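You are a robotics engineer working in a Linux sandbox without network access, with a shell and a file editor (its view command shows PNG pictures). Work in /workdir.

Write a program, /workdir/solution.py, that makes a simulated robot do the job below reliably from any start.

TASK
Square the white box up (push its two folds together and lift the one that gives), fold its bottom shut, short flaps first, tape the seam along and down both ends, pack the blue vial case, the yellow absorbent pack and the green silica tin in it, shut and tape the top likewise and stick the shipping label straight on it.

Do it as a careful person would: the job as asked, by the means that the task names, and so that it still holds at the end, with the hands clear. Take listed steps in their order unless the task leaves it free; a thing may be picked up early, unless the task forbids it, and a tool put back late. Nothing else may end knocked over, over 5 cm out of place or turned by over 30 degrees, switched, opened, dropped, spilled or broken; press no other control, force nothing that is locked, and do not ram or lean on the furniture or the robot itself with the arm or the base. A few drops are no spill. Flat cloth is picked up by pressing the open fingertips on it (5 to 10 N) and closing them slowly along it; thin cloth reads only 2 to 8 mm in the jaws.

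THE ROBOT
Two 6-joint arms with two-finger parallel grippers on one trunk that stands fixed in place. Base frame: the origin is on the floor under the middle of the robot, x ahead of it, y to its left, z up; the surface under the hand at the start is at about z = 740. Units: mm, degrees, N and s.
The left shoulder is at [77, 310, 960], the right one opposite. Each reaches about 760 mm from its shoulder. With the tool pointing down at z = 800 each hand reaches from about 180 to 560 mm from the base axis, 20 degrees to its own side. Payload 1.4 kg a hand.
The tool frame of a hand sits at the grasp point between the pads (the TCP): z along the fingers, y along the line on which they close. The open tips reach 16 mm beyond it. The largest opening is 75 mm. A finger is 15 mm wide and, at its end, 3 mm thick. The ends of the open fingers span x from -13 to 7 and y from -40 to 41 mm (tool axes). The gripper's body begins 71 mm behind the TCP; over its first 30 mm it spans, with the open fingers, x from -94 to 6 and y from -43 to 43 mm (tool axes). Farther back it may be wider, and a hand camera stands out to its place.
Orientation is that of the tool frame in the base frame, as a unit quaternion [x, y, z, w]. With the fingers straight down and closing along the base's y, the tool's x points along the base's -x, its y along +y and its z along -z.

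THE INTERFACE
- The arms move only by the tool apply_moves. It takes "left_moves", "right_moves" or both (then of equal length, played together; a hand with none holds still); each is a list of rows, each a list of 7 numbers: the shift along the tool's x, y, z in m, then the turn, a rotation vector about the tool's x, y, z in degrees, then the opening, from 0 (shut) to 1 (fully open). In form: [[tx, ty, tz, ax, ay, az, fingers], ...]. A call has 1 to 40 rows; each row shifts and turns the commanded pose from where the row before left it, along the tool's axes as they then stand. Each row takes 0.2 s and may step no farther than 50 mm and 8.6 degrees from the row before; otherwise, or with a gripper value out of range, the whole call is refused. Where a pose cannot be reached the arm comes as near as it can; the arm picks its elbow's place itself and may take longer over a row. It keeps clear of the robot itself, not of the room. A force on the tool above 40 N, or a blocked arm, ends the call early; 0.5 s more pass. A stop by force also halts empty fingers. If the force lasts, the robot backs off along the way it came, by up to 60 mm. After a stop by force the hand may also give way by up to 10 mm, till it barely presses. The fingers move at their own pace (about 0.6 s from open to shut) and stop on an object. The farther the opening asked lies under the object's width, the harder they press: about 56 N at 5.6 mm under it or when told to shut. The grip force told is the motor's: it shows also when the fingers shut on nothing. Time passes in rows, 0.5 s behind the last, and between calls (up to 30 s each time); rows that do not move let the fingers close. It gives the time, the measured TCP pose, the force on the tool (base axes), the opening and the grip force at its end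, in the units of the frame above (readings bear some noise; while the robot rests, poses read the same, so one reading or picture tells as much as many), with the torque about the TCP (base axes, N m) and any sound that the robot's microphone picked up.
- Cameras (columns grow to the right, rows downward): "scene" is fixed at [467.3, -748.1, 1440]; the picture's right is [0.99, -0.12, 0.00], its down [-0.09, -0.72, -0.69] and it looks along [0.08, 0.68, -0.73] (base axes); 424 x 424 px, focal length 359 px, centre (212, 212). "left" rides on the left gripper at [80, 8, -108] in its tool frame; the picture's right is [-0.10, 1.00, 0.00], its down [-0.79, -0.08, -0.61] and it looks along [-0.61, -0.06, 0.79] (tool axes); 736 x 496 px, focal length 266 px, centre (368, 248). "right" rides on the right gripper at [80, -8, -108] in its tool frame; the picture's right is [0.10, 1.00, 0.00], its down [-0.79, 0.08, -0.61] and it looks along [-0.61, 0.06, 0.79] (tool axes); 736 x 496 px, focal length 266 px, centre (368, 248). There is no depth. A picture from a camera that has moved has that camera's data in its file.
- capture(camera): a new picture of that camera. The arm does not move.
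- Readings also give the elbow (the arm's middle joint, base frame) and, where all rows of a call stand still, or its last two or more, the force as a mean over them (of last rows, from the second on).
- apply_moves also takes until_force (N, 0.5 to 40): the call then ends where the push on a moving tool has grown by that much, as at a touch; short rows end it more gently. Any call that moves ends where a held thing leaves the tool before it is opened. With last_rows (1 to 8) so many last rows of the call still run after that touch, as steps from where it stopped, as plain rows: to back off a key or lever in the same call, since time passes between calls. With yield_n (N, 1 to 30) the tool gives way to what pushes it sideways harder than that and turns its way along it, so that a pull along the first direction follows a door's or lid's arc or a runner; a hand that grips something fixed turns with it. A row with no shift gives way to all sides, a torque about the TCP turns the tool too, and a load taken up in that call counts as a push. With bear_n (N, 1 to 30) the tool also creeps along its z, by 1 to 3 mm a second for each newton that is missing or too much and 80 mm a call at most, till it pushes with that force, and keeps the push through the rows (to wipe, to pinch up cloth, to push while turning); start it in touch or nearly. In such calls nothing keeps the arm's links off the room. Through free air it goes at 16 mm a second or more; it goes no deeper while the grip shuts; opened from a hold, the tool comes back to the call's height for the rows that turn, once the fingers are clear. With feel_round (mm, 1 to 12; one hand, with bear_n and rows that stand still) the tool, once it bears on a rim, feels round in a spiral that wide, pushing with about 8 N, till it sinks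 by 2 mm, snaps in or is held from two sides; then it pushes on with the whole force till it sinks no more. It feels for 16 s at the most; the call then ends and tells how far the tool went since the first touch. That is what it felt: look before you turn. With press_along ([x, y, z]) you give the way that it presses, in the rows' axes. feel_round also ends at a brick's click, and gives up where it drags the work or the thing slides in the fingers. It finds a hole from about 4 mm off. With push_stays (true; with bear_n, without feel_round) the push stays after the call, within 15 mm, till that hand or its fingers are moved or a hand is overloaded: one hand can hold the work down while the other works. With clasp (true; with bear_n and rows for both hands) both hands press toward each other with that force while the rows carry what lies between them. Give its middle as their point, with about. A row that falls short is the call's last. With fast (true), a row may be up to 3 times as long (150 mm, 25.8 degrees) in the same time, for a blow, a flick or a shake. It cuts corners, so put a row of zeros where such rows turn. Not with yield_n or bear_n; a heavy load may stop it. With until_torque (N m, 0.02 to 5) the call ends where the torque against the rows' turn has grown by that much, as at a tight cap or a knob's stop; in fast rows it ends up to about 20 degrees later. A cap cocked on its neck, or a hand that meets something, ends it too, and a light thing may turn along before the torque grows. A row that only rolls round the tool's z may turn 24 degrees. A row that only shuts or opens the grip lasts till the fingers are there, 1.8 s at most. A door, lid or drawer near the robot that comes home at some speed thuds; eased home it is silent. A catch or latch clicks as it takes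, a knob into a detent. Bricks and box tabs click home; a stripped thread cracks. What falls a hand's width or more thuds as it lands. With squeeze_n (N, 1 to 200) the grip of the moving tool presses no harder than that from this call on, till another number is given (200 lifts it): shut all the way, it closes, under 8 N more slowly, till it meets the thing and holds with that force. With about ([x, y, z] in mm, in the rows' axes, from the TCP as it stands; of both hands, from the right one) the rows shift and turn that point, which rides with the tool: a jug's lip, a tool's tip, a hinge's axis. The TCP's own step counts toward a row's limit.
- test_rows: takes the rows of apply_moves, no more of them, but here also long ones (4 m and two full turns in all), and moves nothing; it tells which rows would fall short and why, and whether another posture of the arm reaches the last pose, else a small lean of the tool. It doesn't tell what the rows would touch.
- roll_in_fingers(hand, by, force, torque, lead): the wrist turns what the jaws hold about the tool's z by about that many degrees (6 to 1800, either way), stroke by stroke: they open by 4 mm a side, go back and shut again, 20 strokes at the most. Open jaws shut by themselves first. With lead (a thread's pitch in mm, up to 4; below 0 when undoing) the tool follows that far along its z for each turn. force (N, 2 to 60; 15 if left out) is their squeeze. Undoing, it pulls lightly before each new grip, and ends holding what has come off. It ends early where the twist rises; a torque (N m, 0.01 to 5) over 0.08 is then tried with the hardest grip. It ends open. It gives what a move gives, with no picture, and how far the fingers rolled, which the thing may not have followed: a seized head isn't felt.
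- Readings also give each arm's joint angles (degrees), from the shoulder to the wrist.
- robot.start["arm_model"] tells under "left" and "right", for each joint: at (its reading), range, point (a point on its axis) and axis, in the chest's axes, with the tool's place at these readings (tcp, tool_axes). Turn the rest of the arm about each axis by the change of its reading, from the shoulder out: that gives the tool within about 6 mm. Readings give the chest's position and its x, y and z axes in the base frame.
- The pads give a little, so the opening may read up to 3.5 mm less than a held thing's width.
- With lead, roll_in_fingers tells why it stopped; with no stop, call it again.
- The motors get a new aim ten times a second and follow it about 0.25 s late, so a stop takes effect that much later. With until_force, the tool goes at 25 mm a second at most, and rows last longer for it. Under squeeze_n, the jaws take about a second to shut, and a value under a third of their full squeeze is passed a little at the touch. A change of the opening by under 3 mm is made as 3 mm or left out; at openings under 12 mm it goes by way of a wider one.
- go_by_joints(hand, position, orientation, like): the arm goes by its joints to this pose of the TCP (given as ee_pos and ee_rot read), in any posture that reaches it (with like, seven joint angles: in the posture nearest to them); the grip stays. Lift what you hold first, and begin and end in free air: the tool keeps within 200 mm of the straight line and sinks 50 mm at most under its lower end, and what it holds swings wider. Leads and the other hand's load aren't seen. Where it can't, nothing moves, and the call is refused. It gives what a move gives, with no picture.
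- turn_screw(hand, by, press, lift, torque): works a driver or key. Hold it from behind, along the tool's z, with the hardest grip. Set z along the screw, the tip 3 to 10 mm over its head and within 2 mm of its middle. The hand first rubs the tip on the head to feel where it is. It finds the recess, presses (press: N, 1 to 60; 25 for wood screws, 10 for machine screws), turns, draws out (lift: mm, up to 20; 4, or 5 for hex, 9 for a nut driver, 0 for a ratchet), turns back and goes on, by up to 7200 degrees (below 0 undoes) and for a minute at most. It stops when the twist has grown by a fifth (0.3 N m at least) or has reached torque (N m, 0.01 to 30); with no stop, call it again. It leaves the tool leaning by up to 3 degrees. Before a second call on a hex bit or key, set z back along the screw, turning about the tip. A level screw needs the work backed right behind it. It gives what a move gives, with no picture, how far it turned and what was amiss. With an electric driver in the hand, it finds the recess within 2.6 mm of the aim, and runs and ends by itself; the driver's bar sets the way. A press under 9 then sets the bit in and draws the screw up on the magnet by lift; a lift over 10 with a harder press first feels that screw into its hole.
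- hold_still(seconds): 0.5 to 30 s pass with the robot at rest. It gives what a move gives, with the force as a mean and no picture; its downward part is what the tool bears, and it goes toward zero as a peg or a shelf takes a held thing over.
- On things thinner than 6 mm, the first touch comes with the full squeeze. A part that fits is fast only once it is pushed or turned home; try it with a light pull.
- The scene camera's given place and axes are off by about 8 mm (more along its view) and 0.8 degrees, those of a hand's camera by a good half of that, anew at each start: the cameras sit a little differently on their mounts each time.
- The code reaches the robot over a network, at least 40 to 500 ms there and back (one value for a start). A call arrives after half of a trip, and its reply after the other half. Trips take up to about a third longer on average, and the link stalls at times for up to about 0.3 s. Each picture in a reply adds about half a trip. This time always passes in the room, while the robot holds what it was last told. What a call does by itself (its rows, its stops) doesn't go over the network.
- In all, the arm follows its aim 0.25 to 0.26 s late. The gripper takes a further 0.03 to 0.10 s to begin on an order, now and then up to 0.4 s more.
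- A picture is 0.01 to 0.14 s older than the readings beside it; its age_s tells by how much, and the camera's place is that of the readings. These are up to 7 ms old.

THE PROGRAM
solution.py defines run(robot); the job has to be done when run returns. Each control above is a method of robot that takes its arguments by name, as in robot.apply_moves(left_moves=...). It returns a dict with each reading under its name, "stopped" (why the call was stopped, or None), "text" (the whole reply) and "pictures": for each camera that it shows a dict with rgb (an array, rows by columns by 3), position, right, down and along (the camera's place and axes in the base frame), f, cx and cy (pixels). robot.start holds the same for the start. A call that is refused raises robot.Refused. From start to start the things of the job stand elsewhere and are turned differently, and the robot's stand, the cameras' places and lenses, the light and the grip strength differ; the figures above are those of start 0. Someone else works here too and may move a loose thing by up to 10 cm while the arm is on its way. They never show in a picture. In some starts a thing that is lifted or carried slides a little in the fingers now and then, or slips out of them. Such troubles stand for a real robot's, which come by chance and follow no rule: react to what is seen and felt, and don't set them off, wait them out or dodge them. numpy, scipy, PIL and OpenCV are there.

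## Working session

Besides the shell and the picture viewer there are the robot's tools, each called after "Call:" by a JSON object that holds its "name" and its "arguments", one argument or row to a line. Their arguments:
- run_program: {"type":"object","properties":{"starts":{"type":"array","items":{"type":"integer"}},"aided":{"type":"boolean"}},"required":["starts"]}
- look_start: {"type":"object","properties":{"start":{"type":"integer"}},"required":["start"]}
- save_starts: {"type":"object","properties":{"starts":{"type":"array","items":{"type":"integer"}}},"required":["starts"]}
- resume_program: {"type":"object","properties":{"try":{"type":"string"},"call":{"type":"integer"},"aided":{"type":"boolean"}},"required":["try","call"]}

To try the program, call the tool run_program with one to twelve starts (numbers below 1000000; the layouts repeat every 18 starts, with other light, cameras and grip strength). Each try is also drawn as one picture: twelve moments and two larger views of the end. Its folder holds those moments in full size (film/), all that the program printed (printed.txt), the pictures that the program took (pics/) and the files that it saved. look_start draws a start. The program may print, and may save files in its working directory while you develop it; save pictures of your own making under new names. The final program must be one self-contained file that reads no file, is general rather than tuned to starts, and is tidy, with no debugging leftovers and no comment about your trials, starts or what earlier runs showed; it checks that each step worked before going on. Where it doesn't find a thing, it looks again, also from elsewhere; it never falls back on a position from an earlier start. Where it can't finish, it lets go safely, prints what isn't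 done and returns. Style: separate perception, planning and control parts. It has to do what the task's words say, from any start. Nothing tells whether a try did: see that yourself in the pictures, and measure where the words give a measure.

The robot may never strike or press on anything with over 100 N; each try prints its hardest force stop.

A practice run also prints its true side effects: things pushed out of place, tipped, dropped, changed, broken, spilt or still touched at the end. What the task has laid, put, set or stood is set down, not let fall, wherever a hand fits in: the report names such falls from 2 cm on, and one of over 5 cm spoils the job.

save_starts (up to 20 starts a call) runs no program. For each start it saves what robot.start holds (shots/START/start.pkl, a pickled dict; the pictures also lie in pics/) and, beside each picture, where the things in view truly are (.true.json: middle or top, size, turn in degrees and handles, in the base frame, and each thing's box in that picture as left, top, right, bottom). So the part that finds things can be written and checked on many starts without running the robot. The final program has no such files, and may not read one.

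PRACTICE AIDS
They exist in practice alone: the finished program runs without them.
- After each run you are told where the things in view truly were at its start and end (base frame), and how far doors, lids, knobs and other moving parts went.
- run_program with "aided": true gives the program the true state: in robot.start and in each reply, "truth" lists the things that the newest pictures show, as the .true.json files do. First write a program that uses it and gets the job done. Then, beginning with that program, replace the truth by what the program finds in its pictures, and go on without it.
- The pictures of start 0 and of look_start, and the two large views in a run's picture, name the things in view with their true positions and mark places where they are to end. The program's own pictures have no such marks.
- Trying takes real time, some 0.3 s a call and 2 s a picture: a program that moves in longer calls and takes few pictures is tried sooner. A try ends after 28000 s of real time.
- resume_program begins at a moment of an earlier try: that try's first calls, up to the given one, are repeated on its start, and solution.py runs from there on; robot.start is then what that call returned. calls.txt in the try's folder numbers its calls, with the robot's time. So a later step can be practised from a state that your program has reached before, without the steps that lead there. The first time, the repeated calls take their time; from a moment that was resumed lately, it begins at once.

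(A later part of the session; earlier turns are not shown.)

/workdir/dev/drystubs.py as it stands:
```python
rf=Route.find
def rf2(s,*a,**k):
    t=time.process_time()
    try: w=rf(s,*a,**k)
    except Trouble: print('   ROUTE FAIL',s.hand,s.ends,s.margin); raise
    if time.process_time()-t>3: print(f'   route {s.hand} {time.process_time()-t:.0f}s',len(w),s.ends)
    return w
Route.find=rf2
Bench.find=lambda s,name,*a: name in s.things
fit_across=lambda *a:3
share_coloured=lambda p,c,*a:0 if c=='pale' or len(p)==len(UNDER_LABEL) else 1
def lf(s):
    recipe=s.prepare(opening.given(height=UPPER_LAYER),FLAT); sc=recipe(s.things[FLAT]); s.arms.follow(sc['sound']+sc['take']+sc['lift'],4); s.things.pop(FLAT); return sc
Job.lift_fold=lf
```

```bash
cd /workdir && cat src/d_perception.py
```

```text
# ======================================================================================
# Perception
# ======================================================================================

CAMERAS = (*HANDS, "scene")

# Hue, its half range, and the least and greatest saturation, after white balance.
TINTS = {"table": (31, 13, 0.17, 0.44), "orange": (27, 9, 0.48, 1), "yellow": (46, 9, 0.42, 1),
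         "red": (2, 14, 0.36, 1), "green": (138, 25, 0.25, 1), "blue": (225, 20, 0.36, 1)}


def smeared(image, blur):
    """A blurred copy, no finer than it need be."""
    step = 1 + blur // 2
    return cv2.GaussianBlur(image, (0, 0), blur)[::step, ::step].astype(np.float16)


class View:
    """A picture, with the frame of its camera (right, down, along) and the robot's place in it."""

    def __init__(self, name, picture, camera, robot, white, nearest=110):
        self.name, self.picture, self.rgb = name, picture, picture["rgb"]
        self.camera, self.white, self.nearest = camera, white, nearest
        self.focal, self.centre = picture["f"], vec(picture["cx"], picture["cy"]) - 0.5
        self.free = np.ones(self.rgb.shape[:2], np.uint8)
        for pixel, depth, radius in zip(*self.project(robot.centres), robot.radii) if robot else ():
            if depth > radius + 12 and np.abs(pixel).max() < 3000:
                size = (radius + 6) * self.focal / np.sqrt(depth ** 2 - radius ** 2) + 2
                cv2.circle(self.free, tuple(pixel.astype(int).tolist()), int(size), 0, -1)
        self.free[:3] = self.free[-3:] = self.free[:, :3] = self.free[:, -3:] = 0
        self._maps = {}

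    def project(self, points, camera=None):
        local = (camera or self.camera).inverse @ points
        return local[..., :2] / np.maximum(local[..., 2:], 1) * self.focal + self.centre, local[..., 2]

    def rays(self, pixels):
        """Directions in the camera's own axes."""
        pixels = np.atleast_2d(pixels)
        return unit(np.column_stack([(pixels - self.centre) / self.focal, np.ones(len(pixels))]))

    def read(self, image, pixels):
        """The values at some pixels of a map of the picture, which may be a whole number of times smaller."""
        limit, step = vec(image.shape[1] - 1, image.shape[0] - 1), round(len(self.rgb) / len(image))
        index = np.clip(pixels / step + 0.5, 0, limit).astype(int)
        return image[index[..., 1], index[..., 0]]

    def unhidden(self, points, blocks):
        """Which points no block hides."""
        shown = np.ones(len(points), bool)
        reach = 1 - 3.0 / np.linalg.norm(points - self.camera.p, axis=1)
        for frame, half in blocks:
            start = frame.inverse @ self.camera.p
            step = frame.inverse @ points - start + 1e-9
            half = np.maximum(half - 1.0, 0.01)
            a, b = (-half - start) / step, (half - start) / step
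            enter, leave = np.minimum(a, b).max(1), np.maximum(a, b).min(1)
            shown &= ~((enter < leave) & (enter < reach) & (leave > 0))
        return shown

    def shows(self, points, blocks=()):
        pixels, depth = self.project(points)
        return (depth > self.nearest) & (self.read(self.free, pixels) > 0) & self.unhidden(points, blocks)

    @cached_property
    def coloured(self):
        """For each colour, where the picture has it."""
        smooth = cv2.GaussianBlur((self.rgb / self.white).astype(np.float32), (0, 0), 0.8)
        hue, saturation, value = cv2.split(cv2.cvtColor(smooth, cv2.COLOR_RGB2HSV))
        value /= np.percentile(value, 97)
        masks = {"white": (saturation < 0.15) & (value > 0.68), "dark": value < 0.38, "pale": value > 0.58,
                 "grey": (saturation < 0.17) & (value > 0.2)}
        for colour, (middle, span, low, high) in TINTS.items():
            apart = np.abs(hue - middle)
            masks[colour] = ((np.minimum(apart, 360 - apart) < span) & (value > 0.1)
                             & (saturation > low) & (saturation <= high))
        return {colour: mask & (self.free > 0) for colour, mask in masks.items()}

    @cached_property
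    def tones(self):
        """The picture on a scale on which steps in the shade count nearly as much as lit ones."""
        return cv2.GaussianBlur(np.log(self.rgb.astype(np.float32) + 40), (0, 0), 0.7)

    def likeness(self, colour, blur):
        """1 on this colour, -1 on bare table, 0 where the picture tells nothing."""
        if (colour, blur) not in self._maps:
            self._maps[colour, blur] = smeared(self.coloured[colour].astype(np.float32) - self.coloured["table"], blur)
        return self._maps[colour, blur]

    def edge_field(self, blur):
        """The edges of the picture, smeared out, as vectors at twice their direction."""
        if blur not in self._maps:
            dx, dy = (cv2.Sobel(self.tones, -1, *order) / 8 for order in ((1, 0), (0, 1)))
            field = np.dstack([(dy * dy - dx * dx).mean(2), -2 * (dx * dy).mean(2)])
            power = np.linalg.norm(field, axis=2)
            strongest = cv2.dilate(power, np.ones((5, 5), np.uint8))
            field *= (self.free / (strongest + 0.02 ** 2))[..., None] * np.hypot(1, 1.1 * blur)
            self._maps[blur] = smeared(field, blur)
        return self._maps[blur]

    def crossings(self, points, tangents, reach):
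        """Looks across each edge of a model for the edge in the picture.

        Gives where it is, the direction across it, and whether one was found.
        """
        pixels = self.project(points)[0]
        along = unit(self.project(points + tangents)[0] - pixels + 1e-9)
        across = along[:, ::-1] * (1, -1)
        steps = np.arange(-reach - 1, reach + 1.01, 0.5)
        profile = 0
        for beside in (-1.5, 0, 1.5):
            where = (pixels + along * beside)[:, None] + across[:, None] * steps[:, None]
            profile += cv2.remap(self.tones, where.astype(np.float32), None, cv2.INTER_LINEAR,
                                 borderMode=cv2.BORDER_REPLICATE) / 3
        slope = np.sqrt(((profile[:, 2:] - profile[:, :-2]) ** 2).mean(2))
        before, here, after = slope[:, :-2], slope[:, 1:-1], slope[:, 2:]
        worth = np.where((here >= before) & (here > after) & (here > 0.014),
                         np.sqrt(here) * np.exp(-(steps[2:-2] / reach) ** 2), 0)
        best = np.arange(len(points)), worth.argmax(1)
        fraction = (after - before)[best] / (2 * (2 * here - before - after)[best] + 1e-9)
        offset = steps[2:-2][best[1]] + 0.5 * np.clip(fraction, -1, 1)
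        return pixels + across * offset[:, None], across, worth[best] > 0

    @cached_property
    def features(self):
        sift = cv2.SIFT_create(1200, contrastThreshold=0.02)
        points, words = sift.detectAndCompute(cv2.cvtColor(self.rgb, cv2.COLOR_RGB2GRAY), self.free)
        if words is None:
            return np.zeros((0, 3)), np.zeros((0, 128))
        return self.rays(np.array([p.pt for p in points]) - 0.25), np.sqrt(words / words.sum(1, keepdims=True))


# --- fitting models to views ----------------------------------------------------------

def edge_match(view, points, tangents, blur):
    """How well the picture has an edge, running the same way, at each point."""
    pixels = view.project(points)[0]
    x, y = np.moveaxis(unit(view.project(points + tangents)[0] - pixels + 1e-9), -1, 0)
    field = view.read(view.edge_field(blur), pixels)
    return np.minimum(field[..., 0] * (x * x - y * y) + field[..., 1] * 2 * x * y, 1)


def skin_match(view, points, colours, blur):
    """How well the picture has the right colour at each point."""
    pixels, match = view.project(points)[0], np.zeros(points.shape[:-1])
    for colour in set(colours):
        match[..., colours == colour] = view.read(view.likeness(colour, blur), pixels[..., colours == colour, :])
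    return match


def agreement(model, views, blocks=(), blur=1):
    """A score by which to choose among models of the same thing."""
    blocks, total = [*model.blocks, *blocks], 0.0
    for view in views:
        edges, skin = view.shows(model.edges, blocks), view.shows(model.skin, blocks)
        total += (edge_match(view, model.edges[edges], model.tangents[edges], blur) - 0.2).sum()
        total += np.minimum(skin_match(view, model.skin[skin], model.colours[skin], blur), 0.2).sum()
    return total


def nudged(frame, values):
    return frame @ Frame((values[0], values[1], 0), rot_z(values[2]))


def search(form, guess, reach, turn, views, blocks=()):
    """The frame, shifted and turned in its own plane from a guess, in which a form suits the views best."""
    random, placed = np.random.default_rng(0), form.at(guess)
    blocks = [*placed.blocks, *blocks]
    seen = [(view, *(random.permutation(np.flatnonzero(view.unhidden(points, blocks)))[:most]
                     for points, most in ((placed.edges, 120), (placed.skin, 60)))) for view in views]

    def score(trials, blur):
        turns, total = np.array([rot_z(-angle) for angle in trials[:, 2]]) @ guess.R.T, np.zeros(len(trials))
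        places = (guess @ (trials * vec(1, 1, 0)))[:, None]
        for view, edges, skin in seen:
            total += edge_match(view, places + form.edges[edges] @ turns, form.tangents[edges] @ turns, blur).sum(1)
            total += skin_match(view, places + form.skin[skin] @ turns, form.colours[skin], blur).sum(1)
        return total

    limits = vec(reach, reach, turn)
    width = limits / 4
    trials = np.vstack([ZERO, random.uniform(-1, 1, (200 + 8 * int(reach + turn), 3)) * limits])
    for blur in (7, 4, 4, 2, 1):
        best = trials[np.argsort(-score(trials, blur))[:10]]
        trials = np.vstack([best, np.repeat(best, 16, 0) + random.normal(0, 1, (160, 3)) * width])
        width = width / 2
    return nudged(guess, best[0])


def edge_pairs(model, view, blocks, reach):
    """The edge points that the view shows and has an edge for, with that edge, and how many it shows."""
    shown = np.flatnonzero(view.shows(model.edges, [*model.blocks, *blocks]))
    if not len(shown):
        return shown, np.zeros((0, 2)), np.zeros((0, 2)), 0
    pixels, across, found = view.crossings(model.edges[shown], model.tangents[shown], reach)
    return shown[found], pixels[found], across[found], len(shown)


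def refine(build, spreads, views, blocks=()):
    """Fits the numbers that build a model, all nought at first, to the edges in the views."""
    values = np.zeros(len(spreads))
    for reach in (6, 4, 3):
        model = build(values)
        pairs = [(view, *edge_pairs(model, view, blocks, reach)[:3]) for view in views]
        slopes = np.dstack([build(values + step * 0.1).edges - model.edges for step in np.eye(len(values))]) * 10

        def misfit(change):
            edges = model.edges + slopes @ change
            return np.concatenate([((view.project(edges[index])[0] - pixels) * across).sum(1)
                                   for view, index, pixels, across in pairs])

        values = values + robust_step(misfit, values, spreads, reach / 2.5)
    return values


def robust_step(misfit, values, spreads, scale):
    """The change of the values that makes the misfits small, giving large ones little weight."""
    count, base = len(values), misfit(0 * values)
    slopes = np.column_stack([misfit(step * 0.01) - base for step in np.eye(count)]) * 100
    prior, change = 1 / np.asarray(spreads, float) ** 2, np.zeros(count)
    for _ in range(6):
        weights = 0.15 / (1 + ((base + slopes @ change) / scale) ** 2) ** 2
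        change = -np.linalg.solve(slopes.T * weights @ slopes + np.diag(prior),
                                  slopes.T @ (weights * base) + prior * values)
    return change


# The shares of a model's edges that must be found in the views to accept it, and to look no further.
LIKELY, SURE = 0.56, 0.78


def support(model, views, blocks=()):
    """The share of a model's edges that the views bear out, and how many they show.

    The share is none if its colours are amiss; grey does not count, as it takes on the table's tint in the shade.
    """
    blocks, misses, shown, likeness = [*model.blocks, *blocks], [], 0, []
    for view in views:
        index, pixels, across, count = edge_pairs(model, view, blocks, 4)
        misses += list(np.abs(((view.project(model.edges[index])[0] - pixels) * across).sum(1)))
        shown += count
        skin = view.shows(model.skin, blocks) & (model.colours != "grey")
        likeness += list(skin_match(view, model.skin[skin], model.colours[skin], 1))
    found = np.clip((4.0 - np.array(misses)) / 2.8, 0, 1).sum()
    return found / max(shown, 25) * (np.sum(likeness) >= 0.3 * len(likeness)), shown


def share_coloured(points, colour, views, blocks):
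    """The share of the points, as often as they are seen, that have a colour; None if hardly any is seen."""
    seen = np.concatenate([view.read(view.coloured[colour], view.project(points[view.shows(points, blocks)])[0])
                           for view in views])
    return seen.mean() if len(seen) > len(points) / 3 else None


def locate(form, guess, reach, turn, views, blocks=()):
    found = search(form, guess, reach, turn, views, blocks) if reach else guess
    if reach > 40 or turn > 30:
        found = search(form, found, 20, 15, views, blocks)
    return nudged(found, refine(lambda values: form.at(nudged(found, values)), (8, 8, 8), views, blocks))


def fit_thing(guess, reach, turn, views, blocks):
    if guess.name == BOX:
        return fit_carton(guess, reach, turn, views, blocks)
    return guess.at(locate(guess.form, guess.place, reach, 1 if guess.name == TIN else turn, views, blocks))


def fit_carton(guess, reach, turn, views, blocks):
    """The box near a guess, with the lean of its walls and the angles of the flaps that are ajar."""
    def best(cartons):
        return max(cartons, key=lambda carton: agreement(carton.model, views, blocks)
                   - 0.15 * np.abs(np.subtract(carton.flaps, guess.flaps)).sum())

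    loose = not guess.bottom_shut and guess.flaps != SHUT
    leans = guess.lean + (vec(-24, -12, 0, 12, 24) if loose and guess.tip == 90 else vec(0))
    cartons = [replace(guess, lean=lean) for lean in leans]
    found = best(c.at(locate(c.form, c.place, reach, turn, views, blocks)) for c in cartons)
    ajar = np.isin(guess.flaps, (0, 90), invert=True)
    for flap in np.flatnonzero(ajar):
        found = best(found.folded(angle, flap) for angle in range(-11, 96, 4))

    def build(values):
        return replace(found, place=nudged(found.place, values), lean=found.lean + values[3] * loose,
                       flaps=tuple(found.flaps + values[4:] * ajar))

    return build(refine(lambda values: build(values).model, (6, 6, 4, 4, 4, 4, 4, 4), views, blocks))


def fit_across(model, direction, views, blocks):
    """How far in a direction a model has to be shifted to suit the views, if it does so anywhere near."""
    shifted = {shift: model.at(Frame(direction * shift)) for shift in range(-30, 31)}
    best = max(shifted, key=lambda shift: agreement(shifted[shift], views, blocks, 2))
    return best if support(shifted[best], views, blocks)[0] > LIKELY else None


# --- calibration ----------------------------------------------------------------------

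# How far an arm's joint readings and its camera's place and turn may be off, and how much
# further the camera may stray in any one posture.
ARM_SPREADS = vec(0.7, 0.6, 0.6, 1.5, 2, 2.5, 0.8, 0.8, 1.5, 0.3, 0.3, 0.3)
STRAY_SPREADS = vec(1.2, 1.2, 1.2, 0.18, 0.18, 0.18)


def adjusted(frame, values):
    return frame @ Frame(values[:3], rot(values[3:]))


def align_camera(views, model, spreads, blocks=()):
    """The true frame of the camera that took these views, from a model whose place is known."""
    given = views[0].camera

    def score(values):
        for view in views:
            view.camera = adjusted(given, values)
        return sum(edge_match(view, model.edges, model.tangents, 2).sum() for view in views)

    values = max(np.random.default_rng(0).normal(0, 1.3, (600, 6)) * spreads, key=score)
    for reach in (6, 4, 3, 3):
        score(values)
        pairs = [(view, *edge_pairs(model, view, blocks, reach)[:3]) for view in views]

        def misfit(change):
            camera = adjusted(given, values + change)
            return 2 * np.concatenate([((view.project(model.edges[index], camera)[0] - pixels) * across).sum(1)
                                       for view, index, pixels, across in pairs])

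        values = values + robust_step(misfit, values, spreads, reach)
    score(values)
    return views[0].camera


def mount_from_fingers(hand, views):
    """Where a hand's camera sits, from the open fingers, which alone stay put in its pictures."""
    blend = np.percentile([view.rgb for view in views], 70, axis=0).astype(np.uint8)
    view = View(hand, {**views[0].picture, "rgb": blend}, camera_mount(hand), None, views[0].white, 25)
    return align_camera([view], fingers_model(), vec(3, 3, 5.5, 0.3, 0.3, 0.3))


def matched_rays(views):
    """Pairs of rays from two views to the same feature, with the numbers of the views."""
    numbers, rays = [], []
    for (i, a), (j, b) in combinations(enumerate(view.features for view in views), 2):
        if min(len(a[0]), len(b[0])) > 2:
            distance = 2 - 2 * a[1] @ b[1].T
            nearest, rows = np.argpartition(distance, 1, axis=1), np.arange(len(distance))
            clear = distance[rows, nearest[:, 0]] < 0.6 * distance[rows, nearest[:, 1]]
            clear &= distance.argmin(0)[nearest[:, 0]] == rows
            numbers += [(i, j)] * clear.sum()
            rays.append(np.stack([a[0][clear], b[0][nearest[clear, 0]]], axis=1))
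    every = len(numbers) // 3000 + 1
    return np.array(numbers)[::every], np.concatenate(rays)[::every]


class Calibration:
    """Finds the errors of the joint readings from the hands' views of the same features and things."""

    def __init__(self, views, readings, mounts):
        self.views, self.readings, self.mounts = views, readings, mounts
        self.numbers, self.rays = matched_rays(views)
        self.errors = np.zeros(24 + 6 * len(views))
        self.spreads = np.concatenate([ARM_SPREADS, ARM_SPREADS, np.tile(STRAY_SPREADS, len(views))])

    def result(self, hand, errors=None):
        """The offsets of the arm's joints and the mount of its camera."""
        own = (self.errors if errors is None else errors)[12 * HANDS.index(hand):][:12]
        return own[:6], adjusted(self.mounts[hand], own[6:])

    def _cameras(self, errors):
        arms = {hand: self.result(hand, errors) for hand in HANDS}
        return [adjusted(tool_at(view.name, q + arms[view.name][0]) @ arms[view.name][1], stray)
                for view, q, stray in zip(self.views, self.readings, errors[24:].reshape(-1, 6))]

    def _ray_misfit(self, cameras):
        places, turns = np.array([c.p for c in cameras]), np.array([c.R for c in cameras])
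        a, b = np.einsum("nkij,nkj->kni", turns[self.numbers], self.rays)
        base = unit(places[self.numbers[:, 0]] - places[self.numbers[:, 1]])
        size = np.sqrt((np.cross(a, base) ** 2 + np.cross(b, base) ** 2).sum(1))
        return (np.cross(a, b) * base).sum(1) / size * self.views[0].focal

    def _correct(self, change):
        self.errors = self.errors + change
        for view, camera in zip(self.views, self._cameras(self.errors)):
            view.camera = camera

    def fit_features(self):
        for scale in (30, 14, 6, 3):
            self._correct(robust_step(lambda change: self._ray_misfit(self._cameras(self.errors + change)) * 4 / scale,
                                      self.errors, self.spreads, 4))

    def fit_things(self, things):
        """Adds the edges of things of known size, which fix the height; gives the things anew."""
        shifts, count = np.zeros(3 * len(things)), len(self.errors)

        def placed(values):
            return [thing.at(nudged(thing.place, v)) for thing, v in zip(things, values.reshape(-1, 3))]

        def model(values):
            return joined(*(thing.model for thing in placed(values)))

        for reach in (9, 6, 4, 3, 3):
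            pairs = [edge_pairs(model(shifts), view, TRUNK, reach)[:3] for view in self.views]

            def misfit(change):
                cameras, edges = self._cameras(self.errors + change[:count]), model(shifts + change[count:]).edges
                return np.concatenate([3 * self._ray_misfit(cameras)] + [
                    1.5 * ((view.project(edges[index], camera)[0] - pixels) * across).sum(1)
                    for view, camera, (index, pixels, across) in zip(self.views, cameras, pairs)])

            change = robust_step(misfit, np.concatenate([self.errors, shifts]),
                                 np.concatenate([self.spreads, np.full(len(shifts), 20)]), reach)
            self._correct(change[:count])
            shifts = shifts + change[count:]
        return placed(shifts)


def white_of(views):
    """The colour that a camera gives to the box, the brightest thing in the middle of the table."""
    grid = np.array(list(product(range(330, 640, 6), range(-300, 300, 6), [TABLE])))
    tints = []
    for view in views:
        shades = view.read(view.rgb, view.project(grid[view.shows(grid)])[0]).astype(float)
        if len(shades) > 300:
            bright = np.median(shades[shades[:, 2] >= np.percentile(shades[:, 2], 85)], axis=0)
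            tints.append(bright / bright.mean())
    return np.median(tints, axis=0) if tints else np.ones(3)


# --- finding things on the table ------------------------------------------------------

GRID_X, GRID_Y = np.arange(220, 900, 5), np.arange(-760, 800, 5)
GRID = np.array(list(product(GRID_X, GRID_Y, [TABLE]))).reshape(len(GRID_X), len(GRID_Y), 3)
# By which colours, at what height and over what width a thing is first made out, and how far
# from there and from straight it is then sought.
CLUES = {FLAT: (["white"], 9, 250, 50, 45), CASE: (["blue"], 15, 60, 30, 90), PACK: (["yellow"], 12, 60, 30, 90),
         TIN: (["green"], 15, 40, 30, 1), GUN: (["orange", "red"], 30, 110, 30, 180),
         FEEDER: (["dark"], 0, 100, 60, 45), LEAFLET: (["grey"], 0, 250, 130, 20),
         BOX: (["grey"], 0, 160, 70, 45)}


def colour_map(views, colours, height):
    """For each spot of the grid, the share of the views in which it has one of these colours."""
    points = GRID.reshape(-1, 3) + UP * height
    votes, seen = np.zeros(len(points)), np.zeros(len(points))
    for view in views:
        shown, pixels = view.shows(points, TRUNK), view.project(points)[0]
        votes += shown * sum(view.read(view.coloured[colour], pixels) for colour in colours)
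        seen += shown
    return (votes / (seen + 0.3)).reshape(GRID.shape[:2])


class Bench:
    """What is known of the table and of the things on it."""

    def __init__(self):
        self.things = {}
        self.near, self.right, self.left = GRID_X[0], GRID_Y[0], GRID_Y[-1]

    @property
    def table(self):
        return block((self.near + 400, (self.left + self.right) / 2, TABLE - 50), (800, self.left - self.right, 100))

    @property
    def fixtures(self):
        """The trunk, and the wall that may stand at the table's left edge."""
        return [*TRUNK, block((self.near + 200, self.left + 90, TABLE + 400), (1400, 200, 1000))]

    def blocks(self, *without):
        """Everything that stands on the table or about it."""
        return self.fixtures + [b for name, thing in self.things.items() if name not in without for b in thing.model.blocks]

    def put(self, thing):
        self.things[thing.name] = thing

    def inset(self, points):
        """How far points lie inside the table's edges."""
        x, y = points[..., 0], points[..., 1]
        return np.minimum(x - self.near, np.minimum(y - self.right, self.left - y))

    def measure_table(self, views):
        bare = colour_map(views, ["table"], 0) > 0.45
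        rows, columns = np.flatnonzero(bare.sum(1) > 30), np.flatnonzero(bare.sum(0) > 12)
        if not len(rows) or not len(columns):
            raise Trouble("the table is not to be seen")
        self.near, self.right, self.left = GRID_X[rows[0]], GRID_Y[columns[0]], GRID_Y[columns[-1]]

    def spot(self, name, views):
        """Where on the table the thing's colours show best, if anywhere."""
        colours, height, width = CLUES[name][:3]
        within = self.inset(GRID) > 25 * (name in (FEEDER, LEAFLET, BOX))
        if name in (FLAT, BOX, LEAFLET):
            within &= (GRID[..., 0] > 700) if name == LEAFLET else (GRID[..., 0] < 640)
        share = cv2.GaussianBlur(colour_map(views, colours, height) * within, (0, 0), width / 15)
        return GRID.reshape(-1, 3)[share.argmax()] if share.max() > 0.2 else None

    def find(self, name, views, others=()):
        """Looks for a thing as it is expected, then anywhere, also in the other states given.

        Tells whether it was found.
        """
        blocks, known = self.blocks(name), self.things.get(name)

        def guesses():
            if known:
                yield [(known, 0, 0), *((thing, 20, 8) for thing in (known, *others))]
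                yield [(thing, 105, 25) for thing in (known, *others)]
            spot = self.spot(name, views)
            if spot is not None:
                place = level(750 if name == LEAFLET else spot[0], spot[1], known.place.yaw if known else 0)
                yield [(thing.at(place), *CLUES[name][3:]) for thing in (known or Thing(name, place), *others)]

        best, most = None, 0
        for group in guesses():
            for guess in group:
                thing = fit_thing(*guess, views, blocks)
                share, shown = support(thing.model, views, blocks)
                if share > LIKELY and (share - 0.45) * shown > 1.1 * most:
                    best, most, sure = thing, (share - 0.45) * shown, share > SURE
            if best and sure:
                break
        if best:
            self.put(best)
        return bool(best)

    def review(self, views, *without):
        """Finds anew the things that the views show to have left their places."""
        for name, thing in list(self.things.items()):
            if name not in without and name in LOOSE:
                share, shown = support(thing.model, views, self.blocks(name))
                if shown > 25 and share < LIKELY:
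                    self.find(name, views)


class Eyes:
    """Takes pictures and knows where the cameras truly are."""

    def __init__(self, robot, arms):
        self.robot, self.arms = robot, arms
        self.mounts = {hand: camera_mount(hand) for hand in HANDS}
        self.white = {name: np.ones(3) for name in CAMERAS}
        self.scene = None

    def look(self, *names, hiding=HANDS):
        """Views from the cameras named, or from all, without the parts in which the hiding arms show."""
        robot = balls(*(arm_shape(hand, self.arms.joints(hand), self.arms.width(hand) / FULL_OPENING)
                        for hand in hiding))
        views = []
        for name in names or CAMERAS:
            picture = self.robot.capture(camera=name)["pictures"][name]
            if name in HANDS:
                camera = self.arms.tool(name) @ self.mounts[name]
            else:
                camera = self.scene or Frame(picture["position"], axes(picture["along"], picture["right"]))
            views.append(View(name, picture, camera, robot, self.white[name]))
        return views

    def calibrate(self, views, readings, bench):
        """From the survey's views and the joint readings that go with those of the hands."""
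        of = {name: [view for view in views if view.name == name] for name in CAMERAS}
        self.white = {name: white_of(of[name]) for name in CAMERAS}
        for view in views:
            view.white = self.white[view.name]
        close = [view for view in views if view.name in HANDS]
        fit = Calibration(close, readings, {hand: mount_from_fingers(hand, of[hand]) for hand in HANDS})
        fit.fit_features()
        spots = {name: bench.spot(name, close) for name in (FLAT, *ITEM_SIZE)}
        rough = [fit_thing(Thing(name, level(*spot[:2], 0)), *CLUES[name][3:], close[::3], TRUNK)
                 for name, spot in spots.items() if spot is not None]
        if not rough:
            raise Trouble("neither the box nor what goes in it is to be seen")
        for thing in fit.fit_things(rough):
            bench.put(thing)
        self.mounts = {hand: fit.result(hand)[1] for hand in HANDS}
        self.arms.recalibrate({hand: fit.result(hand)[0] for hand in HANDS})
        bench.measure_table(close)
        for name in (*LOOSE, LEAFLET, FLAT):
            if not bench.find(name, close):
                bench.things.pop(name, None)
        known = joined(*(thing.model for thing in bench.things.values()))
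        self.scene = align_camera(of["scene"], known, vec(6, 6, 10, 0.7, 0.7, 0.7), TRUNK)
```

```bash
cd /workdir && cat dev/harness.py dev/dry.py; sed -n 1,200p dev/lib.py | head -60
```

```text
# ---- development harness ----
import pickle,sys,types,time,base64,io,traceback,zlib
np.set_printoptions(precision=1,suppress=True,linewidth=200)
class Proxy:
    def __init__(s,robot,n=0): s.robot=robot; s.n=n; s.start=robot.start; s.Refused=robot.Refused; s.truth={}; s.clock=0
    def __getattr__(s,name):
        f=getattr(s.robot,name)
        def call(**k):
            s.n+=1; o=f(**k); t=o.get('truth') or []; t=t['things'] if isinstance(t,dict) else t
            s.clock=o.get('clock',s.clock)
            if name=='capture':
                for x in t: s.truth[x['name']]=dict(x,n=s.n)
            if o.get('heard') or o.get('stopped'): print(f'  [{s.n}] heard',o.get('heard'),'stopped',o.get('stopped'))
            odd=[l for l in o.get('text','').split('\n') if l and not l.startswith(('left_','right_','clock','chest','truth','heard','left joints','right joints','stopped'))] if name!='capture' else []
            if odd: print(f'  [{s.n}] TEXT',' '.join(odd)[:300])
            return o
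        return call
def _new(c): return object.__new__(c)
class _P(pickle.Pickler):
    def persistent_id(s,o):
        if isinstance(o,Proxy): return 'robot'
        if isinstance(o,(type,types.FunctionType)) and globals().get(o.__name__) is o and o.__module__==__name__: return o.__name__
    def reducer_override(s,o):
        if isinstance(o,Thing): return type(o),tuple(getattr(o,f) for f in o.__dataclass_fields__)
        if isinstance(o,(Load,Aim,Block,Balls)): return type(o),tuple(o)
        if isinstance(o,Frame): return Frame,(o.p,o.R)
        if isinstance(o,(Job,Eyes,Bench)): return _new,(type(o),),o.__dict__
        if isinstance(o,Arms): return _new,(Arms,),{**o.__dict__,'reply':{k:v for k,v in o.reply.items() if k not in('pictures','truth')}}
        return NotImplemented
class _U(pickle.Unpickler):
    robot=None
    def persistent_load(s,i): return s.robot if i=='robot' else globals()[i]
def dumps(o): b=io.BytesIO(); _P(b).dump(o); return b.getvalue()
def loads(b,robot=None): u=_U(io.BytesIO(b)); u.robot=robot; return u.load()
def f3(p): return f'({p.p[0]:.0f},{p.p[1]:.0f},{p.yaw:.0f})'
def show(t): return f3(t.place)+(f' tip{t.tip:.0f} lean{t.lean:.0f} {np.round(t.flaps).astype(int).tolist()}'.replace(', ',',') if t.name==BOX else '')
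def true_of(name,T,n):
    T={k:v for k,v in T.items() if v['n']>n-4}; V=np.array
    if name in (BOX,FLAT):
        if 'white box' not in T: return ''
        if name==FLAT: return f3(level(*T['white box']['centre'][:2],T['white box']['yaw']+90)@Frame((0,-75,0)))
        W={k:T['white box %s wall'%k] for k in ('right','back','left') if 'white box %s wall'%k in T}; F=V(T['white box']['centre'],float)
        if not W: return 'no wall'
        z=-unit(next(iter(W.values()))['axis'])
        if 'back' in W: e=unit(V(W['back']['pivot'],float)-W['back']['centre']); c=(F+W['back']['centre'])/2
        elif 'right' in W: e=unit(V(W['right']['pivot'])-F); c=F+W['right']['centre']-W['right']['pivot']
        else: h=V(W['left']['pivot'],float)-W['left']['centre']; c=F+h; e=unit(F+2*h-W['left']['pivot'])
        fl=' '.join(f"{k.split()[2][0]}{k.split()[3][0]}{v.get('now',0):.0f}" for k,v in T.items() if k.endswith('flap') and abs(v.get('now',0))>3)
        return f"({c[0]:.0f},{c[1]:.0f},{bearing(e[1],e[0])%180:.0f}) z{c[2]:.0f} tip{np.degrees(np.arccos(z[2])):.0f} wall{next(iter(W.values())).get('now',0):.0f} {fl}"
    k={GUN:'red tape gun',LEAFLET:'box leaflet'}.get(name,name)
    if k not in T: return ''
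    f=level(*T[k]['centre'][:2],T[k]['yaw']+90*(name==FEEDER))
    return f3(f@Frame((37.5,8.5,0)) if name==GUN else f)+f" z{T[k]['centre'][2]:.0f}"
COL='marg1 tab1 body1 fing1 marg2 tab2 body2 fing2 arms held edge'.split()
def why(pl,script,lim=3):
    own,oth=pl.shortfalls(script); names=[n for n,r in script.items() for _ in r]; o=[]
    for j in range(own.shape[1]):
        i=own[:,j].argmax()
        if own[i,j]>lim: o.append(f'{COL[j]}@{names[i]}{i}={own[i,j]:.0f}')
    for j in range(oth.shape[1]):
        i=oth[:,j].argmax()
        if oth[i,j]>lim and pl.names[j] not in ITEM_SIZE: o.append(f'{pl.names[j][-6:]}/{i%4}@{names[i//4]}{i//4}={oth[i,j]:.0f}')
    return ' '.join(o)
WHY_SHIFT=False; R_=None; LOOKS={}
def instrument():
    find,plan,look=Bench.find,Planner.plan,Eyes.look
    def find2(s,name,views,others=()):
        t=time.process_time(); was=s.things.get(name); ok=find(s,name,views,others)
        if R_.n>45 or not ok: print(f'  [{R_.n}] {name[-6:]}',show(s.things[name]) if ok else 'NOT FOUND, guess '+(show(was) if was else ''),'T',true_of(name,R_.truth,R_.n),f'{time.process_time()-t:.0f}s')
        return ok
    def plan2(s,rec):
        t=time.process_time(); w=rec.write
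        while hasattr(w,'func'): w=w.func
        try: p=plan(s,rec)
        except Trouble:
            p=s._tune(rec,rec.station,ITEM_SIZE); print(' FAIL',w.__name__,f3(p.place or s.thing.place),why(s,p.script)); raise
        if p.place and WHY_SHIFT: h=s._tune(rec,None,ITEM_SIZE); print('   here',f3(s.thing.place),why(s,h.script))
        print(f' {w.__name__}','->'+f3(p.place) if p.place else '',f'w{p.worst:.1f} {time.process_time()-t:.0f}s',[k[-4:] for k in p.in_the_way] or '',why(s,p.script)); return p
    def look2(s,*names,**k):
        vs=look(s,*names,**k)
        if s.scene is not None:
            d=dict(n=R_.n,job=JOB,views=[(v.name,{**v.picture,'rgb':cv2.imencode('.jpg',v.rgb,[1,97])[1]},v.camera,cv2.imencode('.png',v.free)[1],v.white) for v in vs],things=dict(JOB.things),truth=dict(R_.truth),tools={h:s.arms.tool(h) for h in HANDS},load=dict(s.arms.load),bench=(JOB.bench.near,JOB.bench.right,JOB.bench.left))
            open(f'look{R_.n:03d}.pkl','wb').write(dumps(d))
        return vs
    play=Arms._play
    def play2(s,tracks,options):
        try: return play(s,tracks,options)
        finally:
            f=sys._getframe(2)
            while f.f_code.co_name in('follow','grip','travel','move'): f=f.f_back
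            o=f'{R_.n} {f.f_code.co_name} {len(next(iter(tracks.values())))}r'
            for h in tracks:
                a=tracks[h][-1]; t=s.tool(h); o+=f" | {h[0]} at {(a.tool@a.at).round().astype(int)} off {t@a.at-a.tool@a.at} {t.apart(a.tool)[1]:.0f}d ask {a.push.round().astype(int)} push {s.pushing(h,a.at).round().astype(int)} F {np.round(s.reply[h+'_force']).astype(int)} w {s.width(h):.1f}"
            open('moves.txt','a').write(' '.join(o.split()).replace('[ ','[')+'\n')
    Arms._play=play2
    rec=Job.recover
    def rec2(s): checkpoint(f'r{R_.n}'); return rec(s)
    Job.recover=rec2
    Bench.find,Planner.plan,Eyes.look=find2,plan2,look2
def checkpoint(tag):
    open(f'cp_{tag}.pkl','wb').write(dumps((R_.n,JOB))); print(f'== {tag} call {R_.n} t={R_.clock:.0f}',flush=True)
def snap(tag=''):
    JOB.eyes.look(); print(f'  [{R_.n}] {tag}',true_of(BOX,R_.truth,R_.n))
def run(robot):
    global R_,JOB
    R_=Proxy(robot); instrument()
    import builtins
    def say(*a,**k):
        t=' '.join(map(str,a)); open('log.txt','a').write(t+'\n')
        if EXTRA or t.startswith(('A try','ERR',' FAIL','Giving','END')): builtins.print((f'[{R_.n}] ' if not EXTRA else '')+t[:230],flush=True)
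    globals()['print']=say
    if STATE: R_.n,JOB=loads(zlib.decompress(base64.b64decode(STATE)),R_)
    else: JOB=Job(R_)
    job=JOB
    try:
        if EXTRA: exec(EXTRA,globals(),) 
        for k,(what,step) in enumerate(job.steps()):
            if FIRST<=k<LAST:
                checkpoint(k); print('  ',what)
                job.persist(step) if hasattr(job,'persist') and not RAW else step()
        checkpoint(min(LAST,99)); print('END',f'cpu {time.process_time():.0f}')
    except Exception:
        e=sys.exc_info(); print('ERR',repr(e[1])[:200],[f'{f.name}:{f.lineno}' for f in traceback.extract_tb(e[2])][1:]); checkpoint('err')
"""whole job on a perfect follower, from the true layouts: dry.py N... [-f FIRST]"""
exec(open('/workdir/dev/lib.py').read())
sys.path.insert(0,'/workdir/dev'); import fake,os
os.chdir('/tmp')
def load_bench(b,n):
    if n[0]=='r':
        o=loads(open(glob.glob(f'/workdir/runs/{n[1:]}*/cp_1.pkl')[0],'rb').read())[1].bench; b.near,b.right,b.left=o.near,o.right,o.left; b.things.update(o.things); print(b.near,b.right,b.left,[show(t) for t in b.things.values()]); return
    b.near,b.right,b.left,T=pickle.load(open(f'/workdir/dev/bench{n}.pkl','rb'))
    for k,v in T.items(): b.put(Thing(k,level(*v)))
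WHY_SHIFT=True; instrument(); start=pickle.load(open('/workdir/shots/4/start.pkl','rb'))
Worker.glance=lambda s,name,*a,**k: name in s.things
Eyes.look=lambda s,*a,**k: []
snap=lambda *a:0
pick=Worker.pick_up
def pick2(s,name,hand,*a,**k):
    R_.robot.floor[hand]=HOLDING[name].width; pick(s,name,hand,*a,**k)
Worker.pick_up=pick2
grip=Arms.grip
def grip2(s,squeeze=None,**g):
    for h,v in g.items():
        if v>0.05: R_.robot.floor[h]=0
    grip(s,squeeze,**g)
Arms.grip=grip2
if os.path.exists('/workdir/dev/drystubs.py'): exec(open('/workdir/dev/drystubs.py').read())
for n in sys.argv[1:]:
    R_=Proxy(fake.make(globals(),start)); JOB=job=Job(R_); load_bench(job.bench,n); print('START',n,flush=True); t0=time.time()
    job.arms.travel(TRUNK,**postured(SURVEY[-1],HANDS))
    try:
        for k,(what,step) in list(enumerate(job.steps()))[1:]:
            print('==',k,what,R_.n,round(R_.clock),flush=True); loads(dumps((R_.n,JOB))); step()
        print('DONE',n,R_.n,round(R_.clock),round(time.time()-t0))
    except Exception: print('BROKE',n,traceback.format_exc()[-300:])
import pickle,glob,time,sys
for f in sorted(glob.glob('/workdir/src/[a-y]_*.py')): exec(compile(open(f).read(),f,'exec'))
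exec(open('/workdir/dev/harness.py').read())
np.set_printoptions(precision=1,suppress=True,linewidth=200)
def given(p): return Frame(p['position'],np.column_stack([p['right'],p['down'],p['along']]))
def mkview(p,white=np.ones(3)):
    c=p['cam']; robot=balls(*(arm_shape(h,p['q'][h],p['w'][h]/75) for h in HANDS))
    return View(c,p,given(p) if c=='scene' else tool_at(c,p['q'][c])@camera_mount(c),robot,white)
def truth_of(log):
    T={}
    for p in log:
        t=p['truth'] or []; t=t['things'] if isinstance(t,dict) else t
        for x in t: T[x['name']]=x
    return T
def true_frames(T):
    o={}
    for n,k,d in ((CASE,CASE,0),(PACK,PACK,0),(TIN,TIN,0),(GUN,'red tape gun',0),(FEEDER,'label feeder',90)):
        if k in T: o[n]=level(*T[k]['centre'][:2],T[k]['yaw']+d)
    if GUN in o: o[GUN]=o[GUN]@Frame((37.5,8.5,0))
    if 'white box' in T: o[FLAT]=level(*T['white box']['centre'][:2],T['white box']['yaw']+90)@Frame((0,-75,0))
    if 'box leaflet' in T: o[LEAFLET]=level(*T['box leaflet']['centre'][:2],T['box leaflet']['yaw']+90)@Frame((-96.5,0,0))
    return o
def overlay(view,model,blocks=(),scale=1):
    im=cv2.resize(view.rgb[:,:,::-1],None,fx=scale,fy=scale,interpolation=cv2.INTER_CUBIC); m=cv2.resize(view.free,im.shape[1::-1])==0; im[m]=(im[m]*0.7+[60,0,0]).astype(np.uint8)
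    s=view.shows(model.edges,[*model.blocks,*blocks]); u=(view.project(model.edges[s])[0]+.5)*scale-.5
    for x in u: cv2.circle(im,tuple((x*16).astype(int).tolist()),20,(255,0,255),-1,cv2.LINE_AA,4)
    return im
def montage(ims,cols,w=None,name='a'):
    if w: ims=[cv2.resize(i,(w,int(i.shape[0]*w/i.shape[1])),interpolation=cv2.INTER_AREA) for i in ims]
    H=max(i.shape[0] for i in ims); W=max(i.shape[1] for i in ims); ims=[cv2.copyMakeBorder(i,0,H-i.shape[0],0,W-i.shape[1],0) for i in ims]; ims+=[ims[0]*0]*(-len(ims)%cols)
    cv2.imwrite(f'/workdir/v/{name}.png',np.vstack([np.hstack(ims[i:i+cols]) for i in range(0,len(ims),cols)]))
def diff(a,b,period=360): return np.r_[(a.p-b.p)[:2],wrap(a.yaw-b.yaw,period)]

def look_of(r,n):
    o=loads(open(glob.glob(f'/workdir/runs/{r}*/look{int(n):03d}.pkl')[0],'rb').read()); vs=[]
    for name,p,cam,free,white in o['views']:
        v=View(name,{**p,'rgb':cv2.imdecode(p['rgb'],1)},cam,None,white); v.free=cv2.imdecode(free,0); vs.append(v)
    b=Bench(); b.near,b.right,b.left=o['bench']; b.things.update(o['things']); o['views'],o['bench']=vs,b; return o
```

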